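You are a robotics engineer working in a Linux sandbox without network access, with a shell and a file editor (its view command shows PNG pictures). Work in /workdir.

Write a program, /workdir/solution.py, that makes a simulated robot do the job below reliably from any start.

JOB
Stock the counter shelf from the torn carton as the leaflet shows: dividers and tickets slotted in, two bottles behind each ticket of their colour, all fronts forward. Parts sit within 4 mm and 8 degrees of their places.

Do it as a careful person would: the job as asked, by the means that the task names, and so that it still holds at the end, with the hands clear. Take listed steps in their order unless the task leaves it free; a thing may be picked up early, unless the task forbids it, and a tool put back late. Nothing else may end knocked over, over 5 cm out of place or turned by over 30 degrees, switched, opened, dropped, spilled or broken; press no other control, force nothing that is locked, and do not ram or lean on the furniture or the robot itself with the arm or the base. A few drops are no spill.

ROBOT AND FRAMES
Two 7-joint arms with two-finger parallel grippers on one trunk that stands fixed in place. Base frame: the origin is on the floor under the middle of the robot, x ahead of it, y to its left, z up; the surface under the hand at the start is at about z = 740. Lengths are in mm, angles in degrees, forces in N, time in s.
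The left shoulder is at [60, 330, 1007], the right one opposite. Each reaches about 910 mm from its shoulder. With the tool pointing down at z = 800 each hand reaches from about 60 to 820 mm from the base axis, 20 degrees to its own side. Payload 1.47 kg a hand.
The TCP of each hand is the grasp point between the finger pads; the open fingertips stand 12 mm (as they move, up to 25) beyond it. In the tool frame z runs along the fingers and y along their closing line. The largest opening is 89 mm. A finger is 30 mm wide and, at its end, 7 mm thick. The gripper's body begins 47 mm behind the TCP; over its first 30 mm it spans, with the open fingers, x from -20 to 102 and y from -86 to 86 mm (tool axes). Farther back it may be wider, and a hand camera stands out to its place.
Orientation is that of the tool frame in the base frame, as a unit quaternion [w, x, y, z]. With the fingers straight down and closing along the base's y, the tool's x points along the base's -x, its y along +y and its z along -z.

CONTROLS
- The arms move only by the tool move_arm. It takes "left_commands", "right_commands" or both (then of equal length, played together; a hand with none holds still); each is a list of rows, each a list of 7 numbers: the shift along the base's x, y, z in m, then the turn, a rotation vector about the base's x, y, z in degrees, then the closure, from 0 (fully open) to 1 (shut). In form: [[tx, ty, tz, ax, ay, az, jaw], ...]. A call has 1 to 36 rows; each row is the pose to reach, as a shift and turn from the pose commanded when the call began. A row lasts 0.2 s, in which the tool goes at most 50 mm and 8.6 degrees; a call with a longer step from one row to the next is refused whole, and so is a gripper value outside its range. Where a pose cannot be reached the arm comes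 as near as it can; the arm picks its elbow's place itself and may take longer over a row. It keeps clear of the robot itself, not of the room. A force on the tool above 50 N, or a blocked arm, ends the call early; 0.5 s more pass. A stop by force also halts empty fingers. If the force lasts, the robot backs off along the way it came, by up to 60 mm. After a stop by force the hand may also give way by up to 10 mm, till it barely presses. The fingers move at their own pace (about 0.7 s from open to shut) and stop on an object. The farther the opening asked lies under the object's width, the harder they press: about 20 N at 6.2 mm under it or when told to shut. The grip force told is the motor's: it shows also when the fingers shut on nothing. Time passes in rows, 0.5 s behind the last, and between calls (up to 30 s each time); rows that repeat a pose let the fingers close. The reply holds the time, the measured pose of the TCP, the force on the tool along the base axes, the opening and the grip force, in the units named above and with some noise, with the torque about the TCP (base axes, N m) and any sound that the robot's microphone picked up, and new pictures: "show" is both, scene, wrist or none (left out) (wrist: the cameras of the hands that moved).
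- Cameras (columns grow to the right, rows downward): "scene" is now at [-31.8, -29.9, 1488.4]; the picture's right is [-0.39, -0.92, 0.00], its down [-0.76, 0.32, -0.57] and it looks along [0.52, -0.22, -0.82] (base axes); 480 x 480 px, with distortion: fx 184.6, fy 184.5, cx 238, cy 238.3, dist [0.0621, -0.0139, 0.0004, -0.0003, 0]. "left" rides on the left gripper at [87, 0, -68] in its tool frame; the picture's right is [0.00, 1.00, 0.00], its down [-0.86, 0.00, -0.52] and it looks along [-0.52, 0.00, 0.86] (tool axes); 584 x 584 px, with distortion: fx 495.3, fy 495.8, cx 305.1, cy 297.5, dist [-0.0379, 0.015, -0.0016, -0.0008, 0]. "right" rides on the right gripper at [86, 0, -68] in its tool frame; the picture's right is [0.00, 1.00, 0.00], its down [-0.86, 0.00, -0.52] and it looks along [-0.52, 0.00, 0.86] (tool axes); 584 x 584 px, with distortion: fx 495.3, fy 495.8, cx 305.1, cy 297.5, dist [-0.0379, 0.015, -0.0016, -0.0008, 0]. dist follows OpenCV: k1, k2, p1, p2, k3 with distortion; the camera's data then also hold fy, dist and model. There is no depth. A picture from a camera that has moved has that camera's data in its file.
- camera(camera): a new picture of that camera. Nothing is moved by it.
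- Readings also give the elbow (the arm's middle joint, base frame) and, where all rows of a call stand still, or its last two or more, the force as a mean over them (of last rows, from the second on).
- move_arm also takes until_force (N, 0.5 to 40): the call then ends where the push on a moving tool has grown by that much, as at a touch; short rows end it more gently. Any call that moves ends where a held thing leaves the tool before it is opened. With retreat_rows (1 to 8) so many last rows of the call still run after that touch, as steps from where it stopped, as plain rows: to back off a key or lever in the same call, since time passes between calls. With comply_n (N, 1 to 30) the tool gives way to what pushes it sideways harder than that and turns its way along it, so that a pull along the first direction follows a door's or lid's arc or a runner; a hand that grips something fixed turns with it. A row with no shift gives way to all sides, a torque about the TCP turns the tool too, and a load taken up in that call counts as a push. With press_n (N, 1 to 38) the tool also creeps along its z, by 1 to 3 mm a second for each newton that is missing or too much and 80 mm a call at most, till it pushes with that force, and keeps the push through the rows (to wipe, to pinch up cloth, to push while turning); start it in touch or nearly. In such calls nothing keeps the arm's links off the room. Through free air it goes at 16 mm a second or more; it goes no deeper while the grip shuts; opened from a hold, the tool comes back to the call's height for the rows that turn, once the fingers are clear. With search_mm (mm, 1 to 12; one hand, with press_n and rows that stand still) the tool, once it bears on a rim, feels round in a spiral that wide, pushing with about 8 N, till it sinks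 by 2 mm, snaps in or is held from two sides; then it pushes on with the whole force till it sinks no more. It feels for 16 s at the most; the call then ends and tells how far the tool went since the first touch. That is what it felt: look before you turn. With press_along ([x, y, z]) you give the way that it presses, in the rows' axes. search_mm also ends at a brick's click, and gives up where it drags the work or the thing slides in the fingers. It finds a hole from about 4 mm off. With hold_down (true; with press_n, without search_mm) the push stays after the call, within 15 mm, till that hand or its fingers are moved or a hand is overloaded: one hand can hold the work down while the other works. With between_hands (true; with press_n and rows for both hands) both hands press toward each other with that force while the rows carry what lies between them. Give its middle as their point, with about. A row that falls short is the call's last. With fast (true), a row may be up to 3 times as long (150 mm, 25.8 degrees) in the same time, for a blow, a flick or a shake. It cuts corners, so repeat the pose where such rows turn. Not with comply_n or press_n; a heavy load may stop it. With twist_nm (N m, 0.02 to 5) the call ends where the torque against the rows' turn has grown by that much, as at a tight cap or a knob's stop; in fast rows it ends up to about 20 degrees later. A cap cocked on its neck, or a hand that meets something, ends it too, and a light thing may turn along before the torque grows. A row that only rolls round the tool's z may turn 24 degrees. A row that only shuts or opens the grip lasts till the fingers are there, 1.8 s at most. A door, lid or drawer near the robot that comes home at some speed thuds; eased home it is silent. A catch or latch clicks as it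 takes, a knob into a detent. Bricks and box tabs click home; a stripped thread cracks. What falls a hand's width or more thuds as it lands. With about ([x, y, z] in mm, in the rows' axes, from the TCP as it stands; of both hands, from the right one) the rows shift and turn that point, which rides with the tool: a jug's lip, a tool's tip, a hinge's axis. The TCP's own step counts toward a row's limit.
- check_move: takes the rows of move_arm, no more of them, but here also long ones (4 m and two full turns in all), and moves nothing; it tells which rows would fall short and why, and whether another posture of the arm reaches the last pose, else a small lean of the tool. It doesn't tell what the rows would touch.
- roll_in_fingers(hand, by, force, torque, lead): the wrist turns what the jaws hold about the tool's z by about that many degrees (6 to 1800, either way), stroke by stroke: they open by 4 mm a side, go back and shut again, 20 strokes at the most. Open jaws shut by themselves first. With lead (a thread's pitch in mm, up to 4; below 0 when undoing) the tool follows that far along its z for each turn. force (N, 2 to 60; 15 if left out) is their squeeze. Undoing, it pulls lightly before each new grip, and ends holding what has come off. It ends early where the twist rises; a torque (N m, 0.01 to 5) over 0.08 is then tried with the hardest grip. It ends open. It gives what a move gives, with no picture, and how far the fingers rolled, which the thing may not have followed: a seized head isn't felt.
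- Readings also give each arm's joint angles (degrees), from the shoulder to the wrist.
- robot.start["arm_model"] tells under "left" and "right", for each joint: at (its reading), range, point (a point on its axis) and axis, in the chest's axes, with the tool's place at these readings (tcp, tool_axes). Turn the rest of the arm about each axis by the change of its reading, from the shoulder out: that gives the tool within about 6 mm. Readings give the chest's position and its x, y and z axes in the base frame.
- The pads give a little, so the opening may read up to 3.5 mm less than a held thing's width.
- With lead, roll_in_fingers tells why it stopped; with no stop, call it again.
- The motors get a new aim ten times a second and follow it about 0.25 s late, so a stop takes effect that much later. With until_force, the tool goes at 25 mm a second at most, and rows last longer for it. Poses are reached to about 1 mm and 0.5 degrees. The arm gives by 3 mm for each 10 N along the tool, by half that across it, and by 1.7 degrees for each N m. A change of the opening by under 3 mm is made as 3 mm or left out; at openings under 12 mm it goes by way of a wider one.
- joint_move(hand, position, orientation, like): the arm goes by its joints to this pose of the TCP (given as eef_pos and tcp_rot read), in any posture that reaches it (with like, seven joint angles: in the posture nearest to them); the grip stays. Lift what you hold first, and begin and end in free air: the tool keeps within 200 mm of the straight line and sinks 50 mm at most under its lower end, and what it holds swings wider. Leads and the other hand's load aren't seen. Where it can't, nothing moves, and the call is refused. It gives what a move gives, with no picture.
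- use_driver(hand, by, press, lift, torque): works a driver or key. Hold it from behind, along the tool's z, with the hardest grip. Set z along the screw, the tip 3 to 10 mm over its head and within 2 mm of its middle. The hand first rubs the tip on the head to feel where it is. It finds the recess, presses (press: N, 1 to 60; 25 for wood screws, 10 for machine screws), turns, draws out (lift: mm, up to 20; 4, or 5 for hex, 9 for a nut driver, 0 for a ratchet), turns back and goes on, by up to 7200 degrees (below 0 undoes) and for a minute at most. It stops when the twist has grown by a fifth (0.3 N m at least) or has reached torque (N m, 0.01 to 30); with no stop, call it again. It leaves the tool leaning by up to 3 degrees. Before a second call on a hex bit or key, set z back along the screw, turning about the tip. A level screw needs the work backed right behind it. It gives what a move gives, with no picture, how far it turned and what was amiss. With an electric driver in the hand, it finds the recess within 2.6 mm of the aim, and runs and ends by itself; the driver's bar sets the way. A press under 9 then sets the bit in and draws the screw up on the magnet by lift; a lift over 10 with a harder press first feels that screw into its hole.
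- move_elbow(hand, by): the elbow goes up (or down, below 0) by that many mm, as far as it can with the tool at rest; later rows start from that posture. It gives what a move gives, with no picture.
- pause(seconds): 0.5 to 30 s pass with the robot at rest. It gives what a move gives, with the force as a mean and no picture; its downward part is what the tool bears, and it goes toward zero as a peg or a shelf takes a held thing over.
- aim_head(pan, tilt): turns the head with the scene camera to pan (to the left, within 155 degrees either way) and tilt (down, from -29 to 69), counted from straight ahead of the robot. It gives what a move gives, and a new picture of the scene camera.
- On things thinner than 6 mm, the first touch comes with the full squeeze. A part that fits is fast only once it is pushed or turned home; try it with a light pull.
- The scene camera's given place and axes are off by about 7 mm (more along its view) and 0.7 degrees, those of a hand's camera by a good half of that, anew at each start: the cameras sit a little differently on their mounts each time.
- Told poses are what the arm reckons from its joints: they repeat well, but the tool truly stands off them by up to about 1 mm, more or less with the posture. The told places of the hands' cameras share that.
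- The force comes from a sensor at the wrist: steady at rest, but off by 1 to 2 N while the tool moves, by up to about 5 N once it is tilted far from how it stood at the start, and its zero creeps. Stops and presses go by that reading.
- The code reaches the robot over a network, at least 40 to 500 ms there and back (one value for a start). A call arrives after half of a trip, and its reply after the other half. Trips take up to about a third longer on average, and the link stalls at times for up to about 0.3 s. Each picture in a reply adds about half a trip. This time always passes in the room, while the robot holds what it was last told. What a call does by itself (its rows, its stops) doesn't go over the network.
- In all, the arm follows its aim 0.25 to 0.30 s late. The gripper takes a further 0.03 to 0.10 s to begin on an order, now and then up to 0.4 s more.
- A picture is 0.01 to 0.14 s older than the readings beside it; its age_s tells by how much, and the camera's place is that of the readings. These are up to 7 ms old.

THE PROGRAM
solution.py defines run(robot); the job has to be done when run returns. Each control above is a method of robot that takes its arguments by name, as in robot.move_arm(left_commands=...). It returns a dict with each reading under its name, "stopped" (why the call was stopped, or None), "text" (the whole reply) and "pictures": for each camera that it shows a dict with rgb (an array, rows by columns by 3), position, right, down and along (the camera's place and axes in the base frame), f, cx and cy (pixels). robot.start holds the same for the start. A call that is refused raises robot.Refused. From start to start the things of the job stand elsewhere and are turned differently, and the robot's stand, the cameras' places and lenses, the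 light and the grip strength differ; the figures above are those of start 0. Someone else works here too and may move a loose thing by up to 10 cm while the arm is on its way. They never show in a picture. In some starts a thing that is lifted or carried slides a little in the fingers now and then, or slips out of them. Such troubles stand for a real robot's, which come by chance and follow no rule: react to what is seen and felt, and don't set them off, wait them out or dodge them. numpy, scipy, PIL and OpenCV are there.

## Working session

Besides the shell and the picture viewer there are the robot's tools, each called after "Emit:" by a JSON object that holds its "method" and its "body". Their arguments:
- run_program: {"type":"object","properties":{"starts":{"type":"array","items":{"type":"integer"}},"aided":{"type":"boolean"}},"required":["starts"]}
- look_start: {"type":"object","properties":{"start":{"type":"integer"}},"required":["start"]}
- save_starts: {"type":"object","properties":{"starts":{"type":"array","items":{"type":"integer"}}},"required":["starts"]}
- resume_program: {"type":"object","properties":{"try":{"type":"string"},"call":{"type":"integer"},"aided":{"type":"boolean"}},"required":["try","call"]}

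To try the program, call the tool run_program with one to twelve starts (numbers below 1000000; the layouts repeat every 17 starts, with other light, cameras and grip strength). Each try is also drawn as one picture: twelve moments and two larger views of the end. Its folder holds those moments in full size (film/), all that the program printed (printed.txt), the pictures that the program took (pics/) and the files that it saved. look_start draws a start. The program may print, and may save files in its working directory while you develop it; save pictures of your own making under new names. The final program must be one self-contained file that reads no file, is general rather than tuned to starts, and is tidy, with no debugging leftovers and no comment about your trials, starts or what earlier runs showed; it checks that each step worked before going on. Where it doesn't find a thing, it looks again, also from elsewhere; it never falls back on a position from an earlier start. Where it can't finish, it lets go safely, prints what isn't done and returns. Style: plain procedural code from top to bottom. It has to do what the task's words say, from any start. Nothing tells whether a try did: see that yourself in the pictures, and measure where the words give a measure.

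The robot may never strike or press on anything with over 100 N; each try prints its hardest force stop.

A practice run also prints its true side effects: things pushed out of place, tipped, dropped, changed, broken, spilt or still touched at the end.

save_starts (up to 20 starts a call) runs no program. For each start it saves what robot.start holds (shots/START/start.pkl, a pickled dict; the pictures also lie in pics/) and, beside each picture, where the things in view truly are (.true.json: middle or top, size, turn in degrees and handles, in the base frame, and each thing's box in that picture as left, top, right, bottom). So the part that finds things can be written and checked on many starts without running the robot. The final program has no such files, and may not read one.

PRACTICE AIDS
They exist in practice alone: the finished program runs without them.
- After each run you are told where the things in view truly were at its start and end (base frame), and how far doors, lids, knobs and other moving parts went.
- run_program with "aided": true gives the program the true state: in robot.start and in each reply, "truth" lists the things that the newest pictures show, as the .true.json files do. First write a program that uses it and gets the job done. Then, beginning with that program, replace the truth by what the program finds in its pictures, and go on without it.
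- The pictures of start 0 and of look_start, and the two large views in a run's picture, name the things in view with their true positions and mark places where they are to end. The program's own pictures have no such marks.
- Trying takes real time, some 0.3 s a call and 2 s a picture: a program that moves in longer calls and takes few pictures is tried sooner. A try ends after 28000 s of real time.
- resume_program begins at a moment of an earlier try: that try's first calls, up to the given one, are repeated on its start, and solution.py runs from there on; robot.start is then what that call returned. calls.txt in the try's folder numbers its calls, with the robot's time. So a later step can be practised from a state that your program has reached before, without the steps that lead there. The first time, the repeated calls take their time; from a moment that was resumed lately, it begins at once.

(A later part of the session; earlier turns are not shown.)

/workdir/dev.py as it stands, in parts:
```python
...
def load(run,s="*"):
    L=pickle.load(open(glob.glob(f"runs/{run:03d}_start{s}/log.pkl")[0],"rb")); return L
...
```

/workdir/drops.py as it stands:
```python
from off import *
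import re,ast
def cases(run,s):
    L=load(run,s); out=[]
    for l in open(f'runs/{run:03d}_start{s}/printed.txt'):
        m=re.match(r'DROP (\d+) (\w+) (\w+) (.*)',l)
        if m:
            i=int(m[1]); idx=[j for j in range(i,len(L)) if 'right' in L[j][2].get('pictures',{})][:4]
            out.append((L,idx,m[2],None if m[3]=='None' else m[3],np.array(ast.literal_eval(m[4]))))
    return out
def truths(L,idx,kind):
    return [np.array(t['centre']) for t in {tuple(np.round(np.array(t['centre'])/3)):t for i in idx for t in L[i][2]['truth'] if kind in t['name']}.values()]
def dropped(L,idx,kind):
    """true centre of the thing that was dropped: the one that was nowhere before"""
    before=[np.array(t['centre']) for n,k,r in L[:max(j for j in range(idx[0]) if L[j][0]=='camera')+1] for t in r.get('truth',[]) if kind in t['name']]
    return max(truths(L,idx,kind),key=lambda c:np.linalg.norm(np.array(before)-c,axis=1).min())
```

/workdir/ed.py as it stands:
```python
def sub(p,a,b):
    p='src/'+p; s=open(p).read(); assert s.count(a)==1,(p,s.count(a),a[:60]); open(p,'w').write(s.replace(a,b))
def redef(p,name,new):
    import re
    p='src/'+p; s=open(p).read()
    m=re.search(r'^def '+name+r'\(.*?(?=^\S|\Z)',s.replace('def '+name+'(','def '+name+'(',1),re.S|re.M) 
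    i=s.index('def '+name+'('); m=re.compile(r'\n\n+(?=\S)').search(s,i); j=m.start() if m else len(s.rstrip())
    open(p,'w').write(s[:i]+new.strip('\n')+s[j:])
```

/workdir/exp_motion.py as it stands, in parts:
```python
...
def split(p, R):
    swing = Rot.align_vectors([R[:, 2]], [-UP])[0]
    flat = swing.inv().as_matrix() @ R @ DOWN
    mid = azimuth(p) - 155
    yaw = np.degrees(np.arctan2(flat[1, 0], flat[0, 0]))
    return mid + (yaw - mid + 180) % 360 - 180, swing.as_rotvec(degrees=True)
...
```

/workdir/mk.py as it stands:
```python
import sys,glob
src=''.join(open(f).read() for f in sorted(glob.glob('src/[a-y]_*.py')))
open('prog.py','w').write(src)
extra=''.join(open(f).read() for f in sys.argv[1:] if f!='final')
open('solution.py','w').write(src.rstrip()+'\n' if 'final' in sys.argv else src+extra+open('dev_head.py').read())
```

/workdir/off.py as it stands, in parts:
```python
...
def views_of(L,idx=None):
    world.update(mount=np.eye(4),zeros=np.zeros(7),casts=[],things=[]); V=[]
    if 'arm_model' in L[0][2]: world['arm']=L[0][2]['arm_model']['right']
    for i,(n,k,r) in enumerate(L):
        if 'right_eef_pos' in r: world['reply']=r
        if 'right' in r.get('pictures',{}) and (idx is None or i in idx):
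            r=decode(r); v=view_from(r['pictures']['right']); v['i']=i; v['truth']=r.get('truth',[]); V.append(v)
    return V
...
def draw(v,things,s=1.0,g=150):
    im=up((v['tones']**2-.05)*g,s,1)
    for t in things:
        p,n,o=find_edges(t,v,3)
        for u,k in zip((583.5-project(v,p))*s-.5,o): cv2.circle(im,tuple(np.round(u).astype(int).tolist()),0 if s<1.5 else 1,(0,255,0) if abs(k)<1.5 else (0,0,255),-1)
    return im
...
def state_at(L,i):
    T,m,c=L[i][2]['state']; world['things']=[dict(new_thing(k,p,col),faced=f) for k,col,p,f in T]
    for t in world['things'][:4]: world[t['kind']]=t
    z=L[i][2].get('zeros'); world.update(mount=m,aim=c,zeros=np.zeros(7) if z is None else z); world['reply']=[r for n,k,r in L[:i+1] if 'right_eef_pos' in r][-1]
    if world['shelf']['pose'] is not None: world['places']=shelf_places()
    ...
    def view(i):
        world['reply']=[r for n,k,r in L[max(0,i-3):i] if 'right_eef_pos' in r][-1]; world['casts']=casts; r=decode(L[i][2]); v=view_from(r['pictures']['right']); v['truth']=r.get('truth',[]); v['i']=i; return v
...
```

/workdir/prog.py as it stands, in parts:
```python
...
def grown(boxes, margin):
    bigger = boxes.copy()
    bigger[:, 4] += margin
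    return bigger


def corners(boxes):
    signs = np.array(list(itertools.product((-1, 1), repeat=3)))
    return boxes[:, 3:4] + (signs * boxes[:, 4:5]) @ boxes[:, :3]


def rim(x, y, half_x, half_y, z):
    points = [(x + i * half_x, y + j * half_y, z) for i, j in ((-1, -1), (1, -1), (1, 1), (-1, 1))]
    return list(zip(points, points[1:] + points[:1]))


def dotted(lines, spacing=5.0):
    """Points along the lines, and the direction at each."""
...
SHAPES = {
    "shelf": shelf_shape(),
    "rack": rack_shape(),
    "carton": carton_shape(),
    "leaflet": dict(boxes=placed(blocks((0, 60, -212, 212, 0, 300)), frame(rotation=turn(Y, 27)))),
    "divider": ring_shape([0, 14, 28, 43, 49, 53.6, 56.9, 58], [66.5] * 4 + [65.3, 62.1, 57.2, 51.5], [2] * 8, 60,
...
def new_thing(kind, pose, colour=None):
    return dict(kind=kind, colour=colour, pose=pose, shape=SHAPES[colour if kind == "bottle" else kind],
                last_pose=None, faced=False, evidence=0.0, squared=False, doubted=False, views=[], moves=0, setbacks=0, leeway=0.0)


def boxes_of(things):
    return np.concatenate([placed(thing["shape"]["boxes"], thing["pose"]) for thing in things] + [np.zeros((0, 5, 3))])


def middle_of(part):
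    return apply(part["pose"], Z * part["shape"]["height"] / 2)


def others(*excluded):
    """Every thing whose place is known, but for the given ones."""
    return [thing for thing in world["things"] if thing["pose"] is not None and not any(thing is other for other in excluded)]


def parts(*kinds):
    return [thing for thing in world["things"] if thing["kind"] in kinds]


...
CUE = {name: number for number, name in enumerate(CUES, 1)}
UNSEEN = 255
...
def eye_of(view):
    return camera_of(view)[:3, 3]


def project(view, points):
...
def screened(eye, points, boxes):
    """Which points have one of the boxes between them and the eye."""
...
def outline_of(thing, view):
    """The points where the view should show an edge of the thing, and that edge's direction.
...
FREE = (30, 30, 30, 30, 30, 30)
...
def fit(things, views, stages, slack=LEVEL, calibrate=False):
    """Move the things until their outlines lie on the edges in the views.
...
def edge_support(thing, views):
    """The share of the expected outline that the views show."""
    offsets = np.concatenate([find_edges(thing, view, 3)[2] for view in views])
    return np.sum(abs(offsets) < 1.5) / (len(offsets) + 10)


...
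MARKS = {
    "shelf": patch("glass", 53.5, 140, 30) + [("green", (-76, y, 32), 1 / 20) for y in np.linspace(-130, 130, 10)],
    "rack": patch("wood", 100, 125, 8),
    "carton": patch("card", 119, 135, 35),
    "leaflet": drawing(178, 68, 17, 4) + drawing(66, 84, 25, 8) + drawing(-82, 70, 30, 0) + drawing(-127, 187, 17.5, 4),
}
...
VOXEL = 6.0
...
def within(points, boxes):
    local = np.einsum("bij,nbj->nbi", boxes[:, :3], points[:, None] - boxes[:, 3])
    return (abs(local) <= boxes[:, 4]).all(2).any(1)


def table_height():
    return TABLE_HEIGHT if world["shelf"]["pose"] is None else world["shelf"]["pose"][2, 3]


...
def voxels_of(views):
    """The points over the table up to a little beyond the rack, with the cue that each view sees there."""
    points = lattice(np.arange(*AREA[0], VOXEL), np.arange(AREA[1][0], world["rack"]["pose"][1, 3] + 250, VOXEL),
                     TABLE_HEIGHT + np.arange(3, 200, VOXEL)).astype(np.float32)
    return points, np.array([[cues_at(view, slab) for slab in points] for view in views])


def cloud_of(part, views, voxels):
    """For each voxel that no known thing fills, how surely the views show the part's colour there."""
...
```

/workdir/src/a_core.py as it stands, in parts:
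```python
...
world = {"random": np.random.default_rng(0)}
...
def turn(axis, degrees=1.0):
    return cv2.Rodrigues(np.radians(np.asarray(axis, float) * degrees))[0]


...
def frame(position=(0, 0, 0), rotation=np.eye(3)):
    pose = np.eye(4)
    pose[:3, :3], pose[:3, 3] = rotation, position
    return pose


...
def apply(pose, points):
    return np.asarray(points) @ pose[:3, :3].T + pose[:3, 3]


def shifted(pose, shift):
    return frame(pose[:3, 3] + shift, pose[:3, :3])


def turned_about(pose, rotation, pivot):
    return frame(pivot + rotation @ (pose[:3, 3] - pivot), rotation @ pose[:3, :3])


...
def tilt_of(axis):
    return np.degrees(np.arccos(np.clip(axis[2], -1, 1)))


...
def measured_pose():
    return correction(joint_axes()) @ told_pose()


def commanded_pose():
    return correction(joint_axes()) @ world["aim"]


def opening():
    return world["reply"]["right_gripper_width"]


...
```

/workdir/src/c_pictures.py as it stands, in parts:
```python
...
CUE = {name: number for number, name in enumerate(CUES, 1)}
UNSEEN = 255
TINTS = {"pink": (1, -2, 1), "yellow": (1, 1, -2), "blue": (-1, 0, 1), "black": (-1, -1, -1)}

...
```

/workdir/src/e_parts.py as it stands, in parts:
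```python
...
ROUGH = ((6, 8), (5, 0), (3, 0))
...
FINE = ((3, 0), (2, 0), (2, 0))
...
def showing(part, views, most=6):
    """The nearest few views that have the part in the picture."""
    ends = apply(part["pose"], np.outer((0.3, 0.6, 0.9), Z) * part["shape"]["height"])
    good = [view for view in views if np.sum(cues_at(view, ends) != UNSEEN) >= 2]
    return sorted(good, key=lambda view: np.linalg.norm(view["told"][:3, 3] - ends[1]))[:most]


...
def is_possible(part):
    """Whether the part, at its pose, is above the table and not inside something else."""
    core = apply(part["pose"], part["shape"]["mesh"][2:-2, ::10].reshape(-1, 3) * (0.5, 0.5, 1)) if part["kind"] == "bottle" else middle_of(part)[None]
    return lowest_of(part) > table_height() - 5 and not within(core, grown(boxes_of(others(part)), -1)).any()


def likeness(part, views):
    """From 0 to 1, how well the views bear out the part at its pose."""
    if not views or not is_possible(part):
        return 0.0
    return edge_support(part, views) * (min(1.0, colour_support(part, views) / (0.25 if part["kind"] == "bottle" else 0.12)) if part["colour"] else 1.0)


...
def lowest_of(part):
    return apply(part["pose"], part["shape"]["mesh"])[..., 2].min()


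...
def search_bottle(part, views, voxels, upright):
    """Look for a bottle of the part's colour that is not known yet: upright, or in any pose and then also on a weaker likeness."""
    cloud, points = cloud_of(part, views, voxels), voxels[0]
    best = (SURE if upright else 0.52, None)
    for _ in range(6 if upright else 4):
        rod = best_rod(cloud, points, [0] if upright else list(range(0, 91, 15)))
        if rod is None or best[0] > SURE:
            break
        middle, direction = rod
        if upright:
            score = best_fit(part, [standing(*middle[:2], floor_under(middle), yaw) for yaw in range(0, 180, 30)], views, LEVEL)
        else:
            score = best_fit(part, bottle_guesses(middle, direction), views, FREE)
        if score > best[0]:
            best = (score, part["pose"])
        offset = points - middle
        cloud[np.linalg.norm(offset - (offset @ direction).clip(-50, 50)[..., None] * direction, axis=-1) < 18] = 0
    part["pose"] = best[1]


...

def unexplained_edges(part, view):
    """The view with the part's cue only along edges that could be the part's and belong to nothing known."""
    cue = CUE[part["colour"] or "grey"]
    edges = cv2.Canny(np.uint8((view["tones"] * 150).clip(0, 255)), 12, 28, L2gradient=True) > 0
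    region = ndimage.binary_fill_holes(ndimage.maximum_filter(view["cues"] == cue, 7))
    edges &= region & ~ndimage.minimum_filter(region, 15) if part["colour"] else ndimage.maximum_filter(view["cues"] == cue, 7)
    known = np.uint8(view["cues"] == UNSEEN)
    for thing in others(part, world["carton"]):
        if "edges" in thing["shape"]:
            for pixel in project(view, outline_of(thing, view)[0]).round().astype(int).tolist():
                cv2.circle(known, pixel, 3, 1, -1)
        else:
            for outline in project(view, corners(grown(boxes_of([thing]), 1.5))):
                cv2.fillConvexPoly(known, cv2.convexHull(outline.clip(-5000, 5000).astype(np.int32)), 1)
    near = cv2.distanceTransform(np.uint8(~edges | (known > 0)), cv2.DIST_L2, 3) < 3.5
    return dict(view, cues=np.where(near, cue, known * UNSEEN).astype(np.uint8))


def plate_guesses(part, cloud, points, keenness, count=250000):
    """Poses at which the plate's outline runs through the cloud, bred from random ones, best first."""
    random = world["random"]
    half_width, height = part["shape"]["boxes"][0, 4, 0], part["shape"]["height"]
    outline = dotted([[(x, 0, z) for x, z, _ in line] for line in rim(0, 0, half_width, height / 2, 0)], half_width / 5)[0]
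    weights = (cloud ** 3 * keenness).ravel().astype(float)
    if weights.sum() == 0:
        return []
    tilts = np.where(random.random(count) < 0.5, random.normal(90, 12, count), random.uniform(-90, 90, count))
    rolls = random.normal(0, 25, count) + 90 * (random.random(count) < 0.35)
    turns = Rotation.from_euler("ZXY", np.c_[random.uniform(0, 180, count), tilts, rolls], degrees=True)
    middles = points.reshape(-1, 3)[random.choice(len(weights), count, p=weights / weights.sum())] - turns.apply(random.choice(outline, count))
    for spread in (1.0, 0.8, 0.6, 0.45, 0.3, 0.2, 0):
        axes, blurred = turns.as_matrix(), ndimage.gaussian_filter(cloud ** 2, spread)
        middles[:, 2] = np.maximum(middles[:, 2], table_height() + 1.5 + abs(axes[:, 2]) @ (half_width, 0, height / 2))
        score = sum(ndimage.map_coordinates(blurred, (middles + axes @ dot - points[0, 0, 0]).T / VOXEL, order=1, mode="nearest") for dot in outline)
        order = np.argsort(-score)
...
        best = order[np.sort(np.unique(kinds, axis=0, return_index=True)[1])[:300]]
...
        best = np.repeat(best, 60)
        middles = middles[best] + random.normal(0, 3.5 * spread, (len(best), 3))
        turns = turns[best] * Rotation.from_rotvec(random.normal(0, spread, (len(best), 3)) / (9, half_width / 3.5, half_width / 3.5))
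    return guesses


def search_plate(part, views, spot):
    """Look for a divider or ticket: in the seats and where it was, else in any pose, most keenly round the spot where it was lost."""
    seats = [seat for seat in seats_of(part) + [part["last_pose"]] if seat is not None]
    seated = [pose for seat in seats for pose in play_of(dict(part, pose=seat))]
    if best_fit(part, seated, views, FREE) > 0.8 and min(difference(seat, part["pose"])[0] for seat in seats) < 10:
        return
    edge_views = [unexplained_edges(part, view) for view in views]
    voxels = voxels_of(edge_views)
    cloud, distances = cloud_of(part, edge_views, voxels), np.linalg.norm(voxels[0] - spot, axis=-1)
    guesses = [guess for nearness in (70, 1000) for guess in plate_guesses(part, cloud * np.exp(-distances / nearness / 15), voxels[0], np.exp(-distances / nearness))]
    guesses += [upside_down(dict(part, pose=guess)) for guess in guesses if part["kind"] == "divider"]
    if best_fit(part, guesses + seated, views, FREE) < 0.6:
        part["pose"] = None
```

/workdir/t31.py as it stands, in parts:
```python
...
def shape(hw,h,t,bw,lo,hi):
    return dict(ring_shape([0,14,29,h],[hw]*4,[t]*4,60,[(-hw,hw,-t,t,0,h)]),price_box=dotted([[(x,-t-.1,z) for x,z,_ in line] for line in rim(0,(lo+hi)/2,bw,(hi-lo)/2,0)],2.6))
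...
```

```bash
cd /workdir && cat > exp6.py <<'EOF'

_lower, _move, _seen = lower, move, []
_rng = None
def lower(part, target):
    global move, _rng
    if _rng is None:
        _rng = np.random.default_rng(int(world["robot"].start["pictures"]["right"]["rgb"].sum()))
    first = not any(part is p for p in _seen)
    _seen.append(part)
    if not first or part["kind"] == "bottle":
        return _lower(part, target)
    def cut(poses, *a, **k):
        if _rng.random() < 0.55:
            p = shifted(commanded_pose(), Z * 30); q = shifted(p, np.r_[_rng.normal(0, 4, 2), _rng.uniform(10, 75)])
            _move([p, turned_about(q, turn(_rng.normal(0, 3, 3)), q[:3, 3])])
        else:
            _move(poses[:int(_rng.uniform(5, len(poses) + 1))])
        _move([], opening() + 14, hold=4); print("CUT", len(_LOG), measured_pose()[:3, 3].round()); return "lost"
    move = cut
    try: return _lower(part, target)
    finally: move = _move
_places = shelf_places
def shelf_places(): return _places()[:7]
def review(): pass
EOF
cat > pl.py <<'EOF'
"""plate search cases: yields name, part, views, spot, true centre"""
from drops import *
import pickle
def old_cases():
    F=pickle.load(open('found.pkl','rb'))
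    for run,s in ((18,1),(18,5),(18,10)):
        C=cases(run,s)
        for n,(L,idx,kind,col,spot) in enumerate(C):
            V=views_of(L,idx); state_at(L,idx[0])
            for k,(_,_,kk,cc,_) in enumerate(C[:n]):
                if (run,s,k) in F: world['things'].append(new_thing(kk,F[run,s,k],cc))
            yield f'{run}:{s}:{n}',new_thing(kind,None,col),V,np.r_[spot[:2],770],dropped(L,idx,kind)
def stock_cases(run,s,only=None):
    txt=open(f'runs/{run:03d}_start{s}/printed.txt').read(); L=load(run,s); cams=[i for i,(n,k,r) in enumerate(L) if n=='camera']; casts=None
    for n,m in enumerate(re.finditer(r'PLAN (divider|ticket) (\w+)(?:(?!PLAN)[^\n]*\n)*?[^\n]*#(\d+) [^\n]*\n(?:CUT[^\n]*\n|(?=[^\n]))(?:(?!PLAN)[^\n]*\n)*?RESULT lost',txt)):
        if only is not None and n not in only: continue
        i=int(re.findall(r'#(\d+) ',m[0])[-1]); c=[j for j in cams if j>i]; V=views_of(L,cams[:28:7]+c[:19])[4:]
        before=L[i][2]['state'][0]; state_at(L,c[0]); k=[k for k,(a,b) in enumerate(zip(before,world['things'])) if a[2] is not None and b['pose'] is None][0]
        j=next(j for j in range(c[18]+1,len(L)) if 'state' in L[j][2]); state_at(L,j); part=world['things'][k]; part.update(pose=None,faced=False)
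        spot=np.r_[(np.array(L[c[0]][2]['pictures']['right']['position'])+400*np.array(L[c[0]][2]['pictures']['right']['along']))[:2],770]
        T=[np.array(t['centre']) for v in V for t in v['truth'] if part['kind'] in t['name']]
        known=np.array([middle_of(p) for p in parts(part['kind']) if p['pose'] is not None]).reshape(-1,3)
        true=max(T,key=lambda t:np.linalg.norm(known-t,axis=1).min(initial=999)) if T else None
        yield f'{run}:{s}:{n}',part,V,spot,true
def dump():
    import os; os.makedirs('/tmp/pl',exist_ok=True)
    def save(name,part,V,spot,true):
        W={k:v for k,v in world.items() if k not in ('reply',)}
        V=[{k:(x.astype(np.float16) if k=='tones' else x) for k,x in v.items()} for v in V]
        pickle.dump((W,part,V,spot,true),open(f'/tmp/pl/{name}.pkl','wb')); print(name,part['kind'],part['colour'],spot.round(),true,flush=True)
    return save
def each(pat='*',half=None):
    for k,f in enumerate(sorted(glob.glob(f'/tmp/pl/{pat}.pkl'))):
        if half is not None and k%2!=half: continue
        W,part,V,spot,true=pickle.load(open(f,'rb')); world.update(W)
        for t in world['things']+[part]: t['shape']=SHAPES[t['colour'] if t['kind']=='bottle' else t['kind']]
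        yield f[8:-4],part,[dict(v,tones=v['tones'].astype(np.float32)) for v in V],spot,true
if __name__=='__main__':
    import sys; save=dump()
    if not sys.argv[1:]:
        for c in old_cases(): save(*c)
        for c in stock_cases(26,124): save(*c[:4],np.array([585.8,87.5,773.4]))
        for c in stock_cases(25,117): save(*c[:4],np.array([663,-21,773.]))
    for a in sys.argv[1:]:
        for c in stock_cases(*map(int,a.split(':'))): save(*c)
EOF
python3 pl.py | tail -4
```

```text
18:10:5 ticket blue [559. -66. 770.] [558. -72. 769.]
18:10:6 ticket black [662. -66. 770.] [660. -71. 775.]
26:124:0 divider None [588.  65. 770.] [585.8  87.5 773.4]
25:117:0 ticket yellow [661. -20. 770.] [663. -21. 773.]
```

```bash
cd /workdir && cat > t43.py <<'EOF'
from pl import *
import sys
P=dict(neutral=0.6,pseudo=1.5,mask=4,near=4.5,per=5,top=30,cell=30,count=250000)
exec(sys.argv[2] if len(sys.argv)>2 else '')
def cloud2(part, views, voxels, neutral):
    points, cues = voxels
    cue = CUE[part["colour"] or "grey"]
    hits, seen = (cues == cue).sum(0), (cues != UNSEEN).sum(0); c=P['pseudo']
    cloud = np.float32((neutral*c+hits*(neutral>0)) / (seen + c))
    known = boxes_of(others(part))
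    filled = np.concatenate([grown(boxes_of([thing]), 1 if thing["kind"] in MARKS else 4) for thing in others(part)])
    spots = np.argwhere(hits >= np.maximum(2, 0.3 * seen))
    for piece in np.array_split(spots, len(spots) // 3000 + 1):
        index = tuple(piece.T)
        seen = np.array([layer[index] for layer in cues])
        counts = np.array([~screened(eye_of(view), points[index], known) for view in views]) & (seen != UNSEEN)
        counts &= ~within(points[index], filled)
        cloud[index] = (np.sum(counts & (seen == cue), 0) + c*neutral) / (counts.sum(0) + c)
    return cloud
def edges2(part, view):
    cue = CUE[part["colour"] or "grey"]
    edges = cv2.Canny(np.uint8((view["tones"] * 150).clip(0, 255)), 12, 28, L2gradient=True) > 0
    region = ndimage.binary_fill_holes(ndimage.maximum_filter(view["cues"] == cue, 7))
    edges &= region & ~ndimage.minimum_filter(region, 15) if part["colour"] else ndimage.maximum_filter(view["cues"] == cue, 7)
    known = np.uint8(view["cues"] == UNSEEN)
    for thing in others(part, world["carton"]):
        if "edges" in thing["shape"]:
            for pixel in project(view, outline_of(thing, view)[0]).round().astype(int).tolist():
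                cv2.circle(known, pixel, P['mask'], 1, -1)
        else:
            for outline in project(view, corners(grown(boxes_of([thing]), 1.5))):
                cv2.fillConvexPoly(known, cv2.convexHull(outline.clip(-5000, 5000).astype(np.int32)), 1)
    near = cv2.distanceTransform(np.uint8(~edges | (known > 0)), cv2.DIST_L2, 3) < P['near']
    return dict(view, cues=np.where(near, cue, known * UNSEEN).astype(np.uint8))
def guesses2(part, cloud, points, weights):
    random = world["random"]; count=P['count']
    half_width, height = part["shape"]["boxes"][0, 4, 0], part["shape"]["height"]
    outline = dotted([[(x, 0, z) for x, z, _ in line] for line in rim(0, 0, half_width, height / 2, 0)], half_width / 5)[0]
    weights = weights.ravel().astype(float)
    tilts = np.where(random.random(count) < 0.5, random.normal(90, 12, count), random.uniform(-90, 90, count))
    rolls = random.normal(0, 25, count) + 90 * (random.random(count) < 0.35)
    turns = Rotation.from_euler("ZXY", np.c_[random.uniform(0, 180, count), tilts, rolls], degrees=True)
    middles = points.reshape(-1, 3)[random.choice(len(weights), count, p=weights / weights.sum())] - turns.apply(random.choice(outline, count))
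    for spread in (1.0, 0.8, 0.6, 0.45, 0.3, 0.2, 0):
        axes, blurred = turns.as_matrix(), ndimage.gaussian_filter(cloud ** 2, spread)
        middles[:, 2] = np.maximum(middles[:, 2], table_height() + 1.5 + abs(axes[:, 2]) @ (half_width, 0, height / 2))
        score = sum(ndimage.map_coordinates(blurred, (middles + axes @ dot - points[0, 0, 0]).T / VOXEL, order=1, mode="nearest") for dot in outline)
        best = np.argsort(-score)[:20000]
        looks = np.c_[middles[best] / 5, axes[best, :, 1] * np.sign(axes[best,2:3,1]+1e-9) * 6, abs(axes[best, :, 0]) * 6]
        keep=[]; alive=np.ones(len(best),bool); r=P['cell']/5*(0.4+0.6*spread)*half_width**.5/66**.5
        while len(keep)<300 and alive.any():
            k=alive.argmax(); keep.append(k); alive[alive]=np.linalg.norm(looks[alive]-looks[k],axis=1)>r
        best=best[keep]
        guesses = [frame(middles[i], axes[i]) @ frame(-Z * height / 2) for i in best]
        best = np.repeat(best, 60)
        middles = middles[best] + random.normal(0, 3.5 * spread, (len(best), 3))
        turns = turns[best] * Rotation.from_rotvec(random.normal(0, spread, (len(best), 3)) / (9, half_width / 3.5, half_width / 3.5))
    return guesses
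if __name__=='__main__':
  for name,part,V,spot,true in each('*',int(sys.argv[1])):
    t=time.time(); E=[edges2(part,v) for v in V]; vox=voxels_of(E); cloud=cloud2(part,E,vox,P['neutral']); d=np.linalg.norm(vox[0]-spot,axis=-1); o=[]
    for near in (70,1000):
        G=guesses2(part,cloud*np.exp(-d/near/15),vox[0],np.maximum(cloud-P['neutral']*.8,0)**2*np.exp(-d/near))
        e=[np.linalg.norm(apply(g,Z*part['shape']['height']/2)-true) for g in G]; o.append(next((k for k,x in enumerate(e) if x<7),-1))
    print(name,part['kind'],part['colour'],o,round(time.time()-t),flush=True)
EOF
cat > par.sh <<'EOF'
#!/bin/bash
f=$1; shift
OMP_NUM_THREADS=1 timeout 570 python3 $f 0 "$@" > /tmp/a.txt 2>&1 & OMP_NUM_THREADS=1 timeout 570 python3 $f 1 "$@" > /tmp/b.txt 2>&1; wait; sort /tmp/a.txt /tmp/b.txt
EOF
chmod +x par.sh; ./par.sh t43.py
```

```text
18:10:0 divider None [0, -1] 6
18:10:1 divider None [0, -1] 6
18:10:2 divider None [0, -1] 6
18:10:3 ticket pink [0, -1] 7
18:10:4 ticket yellow [0, 0] 6
18:10:5 ticket blue [0, 0] 6
18:10:6 ticket black [0, -1] 7
18:1:0 divider None [0, -1] 6
18:1:1 divider None [0, -1] 6
18:1:2 divider None [-1, -1] 6
18:1:3 ticket pink [-1, -1] 7
18:1:4 ticket yellow [1, 0] 7
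18:1:5 ticket blue [0, -1] 6
18:1:6 ticket black [0, -1] 7
18:5:0 divider None [0, -1] 7
18:5:1 divider None [0, -1] 6
18:5:2 divider None [-1, -1] 6
18:5:3 ticket pink [0, -1] 7
18:5:4 ticket yellow [0, 0] 7
18:5:5 ticket blue [0, -1] 8
18:5:6 ticket black [-1, -1] 7
25:117:0 ticket yellow [0, 0] 7
26:124:0 divider None [-1, -1] 20
```

```bash
cd /workdir && cat > t44.py <<'EOF'
from t43 import *
P.update(neutral=0,pseudo=0.7,mask=3,near=3.5,w=0.6); exec(sys.argv[2] if len(sys.argv)>2 else '')
def alledges(part,view):
    cue = CUE[part["colour"] or "grey"]
    edges = cv2.Canny(np.uint8((view["tones"] * 150).clip(0, 255)), 12, 28, L2gradient=True) > 0
    region = ndimage.binary_fill_holes(ndimage.maximum_filter(view["cues"] == cue, 7))
    edges &= region & ~ndimage.minimum_filter(region, 15) if part["colour"] else ndimage.maximum_filter(view["cues"] == cue, 7)
    near = cv2.distanceTransform(np.uint8(~edges), cv2.DIST_L2, 3) < P['near']
    return dict(view, cues=np.where(view['cues']==UNSEEN, UNSEEN, near*cue).astype(np.uint8))
def cloud3(part, views, voxels):
    points, cues = voxels
    cue = CUE[part["colour"] or "grey"]
    hits, seen = (cues == cue).sum(0), (cues != UNSEEN).sum(0); c=P['pseudo']
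    cloud = np.zeros(points.shape[:3], np.float32)
    known = grown(boxes_of(others(part)),-P.get('shrink',1.5))
    spots = np.argwhere(hits >= np.maximum(2, 0.3 * seen))
    for piece in np.array_split(spots, len(spots) // 3000 + 1):
        index = tuple(piece.T)
        seen = np.array([layer[index] for layer in cues])
        counts = np.array([~screened(eye_of(view), points[index], known) for view in views]) & (seen != UNSEEN)
        cloud[index] = np.sum(counts & (seen == cue), 0) / (counts.sum(0) + c)
    return cloud
if __name__=='__main__':
  for name,part,V,spot,true in each(P.get('pat','*'),int(sys.argv[1])):
    t=time.time(); E=[edges2(part,v) for v in V]; vox=voxels_of(E); new=cloud_of(part,E,vox); d=np.linalg.norm(vox[0]-spot,axis=-1); o=[]
    E=[alledges(part,v) for v in V]; al=cloud3(part,E,voxels_of(E))
    for w in P.get('ws',(0,0.5,0.8)):
      cloud=np.sqrt(w*al**2+(1-w)*new**2)
      for near in (70,1000):
        G=guesses2(part,cloud*np.exp(-d/near/15),vox[0],new**3*np.exp(-d/near))
        e=[np.linalg.norm(apply(g,Z*part['shape']['height']/2)-true) for g in G]; o.append(next((k for k,x in enumerate(e) if x<7),-1))
    print(name,part['kind'],part['colour'],o,round(time.time()-t),flush=True)
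EOF
./par.sh t44.py
```

```text
18:10:0 divider None [0, 0, 0, 0, 0, 0] 13
18:10:1 divider None [0, 0, 0, 0, 0, 0] 15
18:10:2 divider None [0, 0, 0, 0, 0, 0] 14
18:10:3 ticket pink [0, 0, 0, 0, 0, 0] 15
18:10:4 ticket yellow [0, 0, 0, 0, 0, 0] 14
18:10:5 ticket blue [0, 0, 0, 0, 0, 0] 15
18:10:6 ticket black [1, 1, 0, 0, 0, 0] 17
18:1:0 divider None [0, 0, 0, 0, 0, 0] 13
18:1:1 divider None [0, 0, 0, 0, 0, 0] 15
18:1:2 divider None [0, -1, 0, 0, 0, 0] 15
18:1:3 ticket pink [-1, -1, -1, -1, -1, -1] 15
18:1:4 ticket yellow [2, 4, 0, 0, 0, 0] 15
18:1:5 ticket blue [0, 0, 0, 0, 0, 0] 16
18:1:6 ticket black [8, 18, 4, 16, 4, 16] 16
18:5:0 divider None [0, 0, 0, 0, 0, 0] 14
18:5:1 divider None [0, 0, 0, 1, 0, 0] 14
18:5:2 divider None [0, 0, 0, 0, 2, 9] 15
18:5:3 ticket pink [0, 0, 0, 0, 0, 0] 13
18:5:4 ticket yellow [0, 0, 0, 0, 0, 0] 15
18:5:5 ticket blue [0, 0, 0, 0, 0, 0] 12
18:5:6 ticket black [0, 0, 0, 0, 0, 0] 15
25:117:0 ticket yellow [2, 0, 3, 1, 1, 1] 17
26:124:0 divider None [-1, -1, 0, -1, 0, -1] 45
```

```bash
cd /workdir && cp -r src /tmp/src_026 && python3 - <<'EOF'
from ed import *
redef('e_parts.py','cloud_of','''def cloud_of(part, views, voxels, votes, margin):
    """For each voxel, the mean vote of the views that see it past the known things, grown by the margin. Votes are given by cue."""
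    points, cues = voxels
    cloud, worth = np.zeros(points.shape[:3], np.float32), np.array([votes.get(cue, 0) for cue in range(256)], np.float16)
    known = grown(boxes_of(others(part)), margin)
    spots = np.argwhere((worth > 0)[cues].sum(0) >= np.maximum(2, 0.3 * (cues != UNSEEN).sum(0)))
    for piece in np.array_split(spots, len(spots) // 1000 + 1):
        index = tuple(piece.T)
        seen = np.array([layer[index] for layer in cues])
        counts = np.array([~screened(eye_of(view), points[index], known) for view in views]) & (seen != UNSEEN)
        cloud[index] = np.sum(counts * worth[seen], 0) / (counts.sum(0) + 0.7)
    return cloud
''')
sub('e_parts.py','cloud, points = cloud_of(part, views, voxels), voxels[0]','cloud, points = cloud_of(part, views, voxels, {CUE[part["colour"]]: 1}, 2.5), voxels[0]')
redef('e_parts.py','unexplained_edges','''def edges_like(part, view):
    """The view with cues only along edges that could be the part's: one for those at known things, another for the rest."""
    cue = CUE[part["colour"] or "grey"]
    edges = cv2.Canny(np.uint8((view["tones"] * 150).clip(0, 255)), 12, 28, L2gradient=True) > 0
    region = ndimage.binary_fill_holes(ndimage.maximum_filter(view["cues"] == cue, 7))
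    edges &= region & ~ndimage.minimum_filter(region, 15) if part["colour"] else ndimage.maximum_filter(view["cues"] == cue, 7)
    known = np.uint8(view["cues"] == UNSEEN)
    for thing in others(part, world["carton"]):
        if "edges" in thing["shape"]:
            for pixel in project(view, outline_of(thing, view)[0]).round().astype(int).tolist():
                cv2.circle(known, pixel, 3, 1, -1)
        elif thing["colour"] == part["colour"] or part["colour"] in (None, "black"):
            for outline in project(view, corners(grown(boxes_of([thing]), 1.5))):
                cv2.fillConvexPoly(known, cv2.convexHull(outline.clip(-5000, 5000).astype(np.int32)), 1)
    near = [cv2.distanceTransform(np.uint8(~lines), cv2.DIST_L2, 3) < 3.5 for lines in (edges & (known == 0), edges)]
    return dict(view, cues=np.select([view["cues"] == UNSEEN] + near, [UNSEEN, NEW_EDGE, OLD_EDGE]).astype(np.uint8))


def distinct(features, radius, most):
    """The first few rows of the features that are not within the radius of one taken before."""
    taken, left = [], np.arange(len(features))
    while len(left) and len(taken) < most:
        taken.append(left[0])
        left = left[np.linalg.norm(features[left] - features[left[0]], axis=1) > radius]
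    return taken
''')
sub('e_parts.py','''        order = np.argsort(-score)
        kinds = np.c_[middles[order] / 14, abs(axes[order, :, 1]) * 4, abs(axes[order, :, 0]) * 4].round()
        best = order[np.sort(np.unique(kinds, axis=0, return_index=True)[1])[:300]]
        guesses = [frame(middles[i], axes[i]) @ frame(-Z * height / 2) for i in best[:12]]
''','''        best = np.argsort(-score)[:20000]
        features = np.c_[middles[best], 30 * axes[best, :, 1] * np.sign(axes[best, 2:, 1]), 30 * abs(axes[best, :, 0])]
        best = best[distinct(features, (1.5 + 2.2 * spread) * np.sqrt(half_width), 300)]
        guesses = [frame(middles[i], axes[i]) @ frame(-Z * height / 2) for i in best[:25]]
''')
sub('e_parts.py','''    edge_views = [unexplained_edges(part, view) for view in views]
    voxels = voxels_of(edge_views)
    cloud, distances = cloud_of(part, edge_views, voxels), np.linalg.norm(voxels[0] - spot, axis=-1)
    guesses = [guess for nearness in (70, 1000) for guess in plate_guesses(part, cloud * np.exp(-distances / nearness / 15), voxels[0], np.exp(-distances / nearness))]
''','''    voxels = voxels_of([edges_like(part, view) for view in views])
    cloud, distances = cloud_of(part, views, voxels, {NEW_EDGE: 1, OLD_EDGE: 0.7}, -1.5), np.linalg.norm(voxels[0] - spot, axis=-1)
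    guesses = [guess for keenness in (np.exp(-distances / reach) for reach in (40, 150, 1000))
               for guess in plate_guesses(part, cloud * keenness ** 0.06, voxels[0], keenness)]
''')
sub('c_pictures.py','UNSEEN = 255\n','OLD_EDGE, NEW_EDGE, UNSEEN = 253, 254, 255\n')
EOF
python3 mk.py; cat > t45.py <<'EOF'
from pl import *
import sys
pg=prog.plate_guesses
for name,part,V,spot,true in each(sys.argv[2] if len(sys.argv)>2 else '*',int(sys.argv[1])):
    o=[]
    def spy(*a):
        G=pg(*a); e=[np.linalg.norm(apply(g,Z*part['shape']['height']/2)-true) for g in G]; o.append(next((k for k,x in enumerate(e) if x<7),-1)); return G
    prog.plate_guesses=spy; t=time.time(); search_plate(part,V,spot)
    print(name,part['kind'],part['colour'],o,'NOT FOUND' if part['pose'] is None else ((middle_of(part)-true).round().tolist(),round(float(likeness(part,showing(part,V))),2),round(tilt_of(abs(part['pose'][:3,1])))),round(time.time()-t),flush=True)
EOF
./par.sh t45.py
```

```text
18:10:0 divider None [0, 0, 0] ([0.0, 1.0, 0.0], 0.92, 5) 12
18:10:1 divider None [0, 0, 0] ([0.0, 1.0, -1.0], 0.93, 3) 12
18:10:2 divider None [0, 0, 0] ([0.0, 1.0, 1.0], 0.96, 0) 11
18:10:3 ticket pink [1, 0, 0] ([0.0, 1.0, 1.0], 0.92, 90) 10
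18:10:4 ticket yellow [0, 0, 0] ([-0.0, 1.0, 0.0], 0.96, 1) 9
18:10:5 ticket blue [] ([-0.0, 1.0, 0.0], 0.91, 81) 1
18:10:6 ticket black [] ([0.0, 0.0, -0.0], 0.89, 88) 0
18:1:0 divider None [0, 0, 0] ([0.0, 1.0, -0.0], 0.92, 5) 12
18:1:1 divider None [0, 0, -1] ([172.0, -47.0, 27.0], 0.91, 87) 12
18:1:2 divider None [0, 0, 0] ([268.0, 11.0, 27.0], 0.89, 86) 12
18:1:3 ticket pink [0, 0, 0] ([-1.0, 1.0, 0.0], 0.95, 8) 10
18:1:4 ticket yellow [] ([-0.0, 2.0, -4.0], 0.85, 87) 0
18:1:5 ticket blue [0, 0, 0] ([0.0, 1.0, 0.0], 0.94, 90) 10
18:1:6 ticket black [] ([-0.0, 2.0, 0.0], 0.9, 82) 0
18:5:0 divider None [0, 0, 0] ([-0.0, 1.0, 1.0], 0.95, 0) 12
18:5:1 divider None [0, 0, 1] ([-0.0, 1.0, -0.0], 0.95, 11) 12
18:5:2 divider None [0, 0, 0] ([-2.0, 1.0, 0.0], 0.89, 90) 11
18:5:3 ticket pink [0, 0, 0] ([-1.0, 2.0, 0.0], 0.96, 4) 9
18:5:4 ticket yellow [0, 0, 0] ([-1.0, 2.0, -0.0], 0.92, 90) 10
18:5:5 ticket blue [0, 0, 0] ([-1.0, 1.0, -0.0], 0.97, 0) 9
18:5:6 ticket black [0, 0, 0] ([-1.0, 1.0, 5.0], 0.62, 9) 10
25:117:0 ticket yellow [] ([-0.0, -0.0, 0.0], 0.95, 82) 1
26:124:0 divider None [0, -1, -1] ([0.0, -0.0, -0.0], 0.96, 33) 30
```

```bash
cd /workdir && python3 - <<'EOF'
from ed import *
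redef('e_parts.py','is_possible','''def is_possible(part):
    """Whether the part, at its pose, rests on something and is not inside it. A divider flush with a wall of the shelf would be that wall."""
    boxes, mesh, gap = boxes_of(others(part)), part["shape"]["mesh"], lowest_of(part) - table_height()
    core = apply(part["pose"], mesh[2:-2, ::10].reshape(-1, 3) * (0.5, 0.5, 1)) if part["kind"] == "bottle" else middle_of(part)[None]
    if part["kind"] == "divider" and abs(part["pose"][2, 1]) < 0.3 and within(core, grown(boxes_of([world["shelf"]]), 6)):
        return False
    rests = gap < 9 or within(apply(part["pose"], mesh.reshape(-1, 3)), grown(boxes, 4)).any()
    return gap > -5 and rests and not within(core, grown(boxes, -1)).any()
''')
EOF
python3 mk.py; ./par.sh t45.py '18:1:*'; cat > t46.py <<'EOF'
from pl import *
for name,part,V,spot,true in each('18:5:6'):
    ims=[]
    for tl in (111,69):
        part['pose']=frame(true+(-.5,1.2,.4),turn(Z,-90)@turn(X,tl))@frame(-Z*21.1); print(likeness(part,V),[round(edge_support(part,[v]),2) for v in V])
        for st in FINE+ROUGH:
            fit([part],V,[st],FREE); print('  ',st,round(likeness(part,V),2),middle_of(part).round(1),round(tilt_of(part['pose'][:3,2])))
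        part['pose']=frame(true+(-.5,1.2,.4),turn(Z,-90)@turn(X,tl))@frame(-Z*21.1)
        for v in V:
            im=cv2.copyMakeBorder(draw(v,[part],3.5,260),*[400]*4,0); u=np.round((583-project(v,true))*3.5+400).astype(int).clip(200,2500); ims.append(im[u[1]-200:u[1]+200,u[0]-200:u[0]+200])
    cv2.imwrite('v/a.png',np.vstack([np.hstack(ims[k:k+4]) for k in range(0,8,4)]))
EOF
python3 t46.py
```

```text
18:1:0 divider None [0, 0, 0] ([0.0, 1.0, -0.0], 0.92, 5) 12
18:1:1 divider None [-1, 0, 0] ([1.0, 1.0, -0.0], 0.87, 90) 12
18:1:2 divider None [0, 0, 0] ([-1.0, 1.0, -0.0], 0.88, 90) 12
18:1:3 ticket pink [0, 0, 0] ([-1.0, 1.0, 0.0], 0.95, 8) 9
18:1:4 ticket yellow [] ([-0.0, 2.0, -4.0], 0.85, 87) 0
18:1:5 ticket blue [0, 0, 0] ([0.0, 1.0, 0.0], 0.94, 90) 10
18:1:6 ticket black [] ([-0.0, 2.0, 0.0], 0.9, 82) 1
0.5993031358885017 [np.float64(0.29), np.float64(0.77), np.float64(0.52), np.float64(0.52)]
   (3, 0) 0.63 [539.4 -36.4 757.7] 110
   (2, 0) 0.63 [539.3 -36.4 757.6] 111
   (2, 0) 0.63 [539.3 -36.4 757.6] 111
   (6, 8) 0.55 [538.3 -36.2 759.8] 106
   (5, 0) 0.58 [538.6 -36.3 759.7] 104
   (3, 0) 0.62 [538.7 -36.2 760.2] 101
0.5159817351598174 [np.float64(0.22), np.float64(0.45), np.float64(0.62), np.float64(0.52)]
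   (3, 0) 0.63 [539.1 -36.4 755.9] 75
   (2, 0) 0.62 [538.9 -36.4 755.5] 76
   (2, 0) 0.63 [539.1 -36.5 756.2] 79
   (6, 8) 0.64 [539.2 -36.5 755.9] 82
   (5, 0) 0.57 [539.4 -36.6 758. ] 90
   (3, 0) 0.56 [539.2 -36.5 759.4] 93
```

View /workdir/v/a.png

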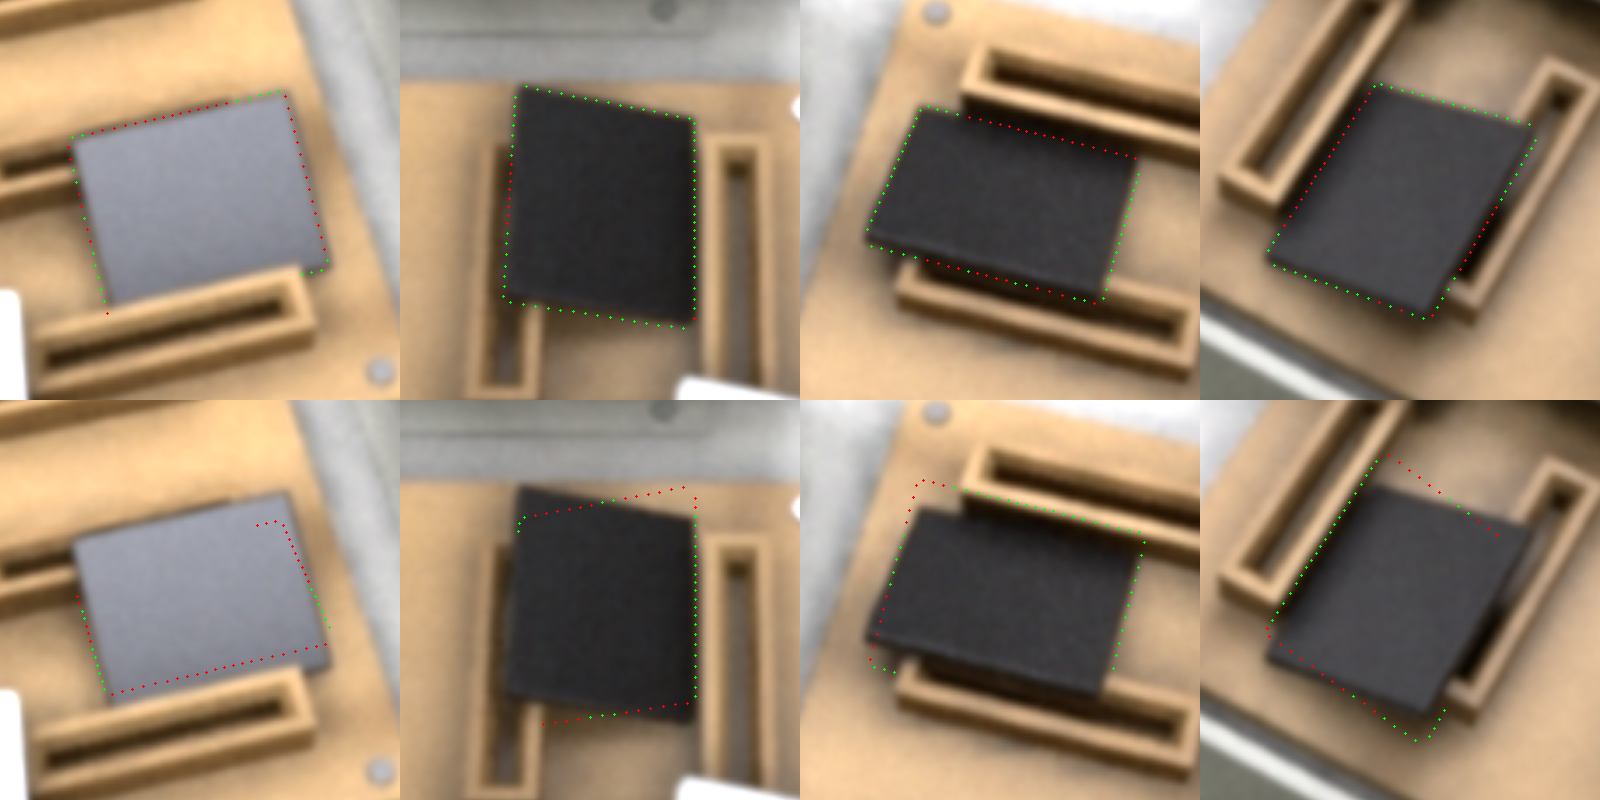

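```bash
cd /workdir && cat mktick.py t29.py; ls -la /tmp/*.pkl | head
```

```text
from off import *
import sys,pickle,glob,os
out=[]
for d in sys.argv[2:]:
    run,s=int(d.split(':')[0]),int(d.split(':')[1])
    for i,p,V in inspections(run,s):
        if p['kind']==sys.argv[1]:
            W=[]
            for v in V:
                u=np.round(project(v,middle_of(p))).astype(int); w=dict(v); w['tones']=v['tones'].astype(np.float16); W.append(w)
            T=[t for v in V for t in v['truth'] if sys.argv[1].replace('bottle','shampoo') in t['name']]
            T=min(T,key=lambda t:np.linalg.norm(middle_of(p)-t['centre'])) if T else None
            out.append(dict(name=f'{d}#{i}',views=W,things=[(t['kind'],t['colour'],t['pose'],t['faced']) for t in world['things']],mount=world['mount'],k=[t is p for t in world['things']].index(True),truth=T))
    pickle.dump(out,open(f'/tmp/{sys.argv[1]}_{run}_{s}.pkl','wb')); print(d,len(out),flush=True); out=[]
from off import *
import sys,pickle,glob
def cases(kind='ticket',pat='*'):
    for f in sorted(glob.glob(f'/tmp/{kind}_{pat}.pkl')):
        for c in pickle.load(open(f,'rb')):
            world['things']=[dict(new_thing(k,p,col),faced=f) for k,col,p,f in c['things']]
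            for t in world['things'][:4]: world[t['kind']]=t
            world['mount']=c['mount']; world['places']=shelf_places()
            for v in c['views']: v['tones']=v['tones'].astype(np.float32)
            yield c,world['things'][c['k']]
if __name__=='__main__':
    rng=np.random.default_rng(1); R={}
    for c,p in cases():
        pl=[q for q in world['places'] if suits(p,q)][0]
        if offset_from(p,pl)[0]>12: continue
        res=[]
        for k in range(4):
            p['pose']=pl['pose'] if k==0 else shifted(turned_about(pl['pose'],turn(Y,rng.uniform(-5,5)),pl['pose'][:3,3]),rng.uniform(-1,1,3)*(2,3,4))
            p['faced']=True
            s=refit(p,c['views']); res.append((s,middle_of(p),turn_of(p['pose'][:3,:3]@pl['pose'][:3,:3].T)))
        m=np.array([r[1] for r in res]); a=np.array([r[2] for r in res]); nom=apply(pl['pose'],Z*21.1)
        tr=np.array(c['truth']['centre']) if c['truth'] else None
        R.setdefault(p['colour'],[]).append((np.abs(m-m[0]).max(),np.abs(a-a[0]).max(),min(r[0] for r in res),np.linalg.norm(m[0]-tr) if tr is not None else np.nan,np.linalg.norm(m[0]-nom),np.linalg.norm(a[0])))
        if 'v' in sys.argv: print(c['name'],p['colour'],np.round([r[0] for r in res],2),np.round(m[0]-nom,1),np.round(a[0],1),'spread',np.abs(m-m[0]).max().round(1),np.abs(a-a[0]).max().round(1),'true',None if tr is None else np.round(tr-nom,1))
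    for k,v in R.items(): print(k,len(v),'spread mm,deg, score, err, off, ang: mean',np.nanmean(v,0).round(2),'max',np.nanmax(v,0).round(1),'min score',np.min(v,0)[2].round(2))
-rw-r--r-- 1 agent agent   2386140 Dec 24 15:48 /tmp/lin_017_start0.pkl
-rw-r--r-- 1 agent agent   2395731 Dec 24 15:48 /tmp/lin_017_start4.pkl
-rw-r--r-- 1 agent agent   2154766 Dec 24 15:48 /tmp/lin_017_start7.pkl
-rw-r--r-- 1 agent agent   2504331 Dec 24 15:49 /tmp/lin_017_start9.pkl
-rw-r--r-- 1 agent agent   2438931 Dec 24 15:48 /tmp/lin_021_start1.pkl
-rw-r--r-- 1 agent agent   2467140 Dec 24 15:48 /tmp/lin_021_start10.pkl
-rw-r--r-- 1 agent agent   2451651 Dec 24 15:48 /tmp/lin_021_start5.pkl
-rw-r--r-- 1 agent agent   2386611 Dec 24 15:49 /tmp/lin_023_start100.pkl
-rw-r--r-- 1 agent agent   2286396 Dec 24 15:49 /tmp/lin_023_start101.pkl
-rw-r--r-- 1 agent agent   2189313 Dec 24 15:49 /tmp/lin_023_start102.pkl
```

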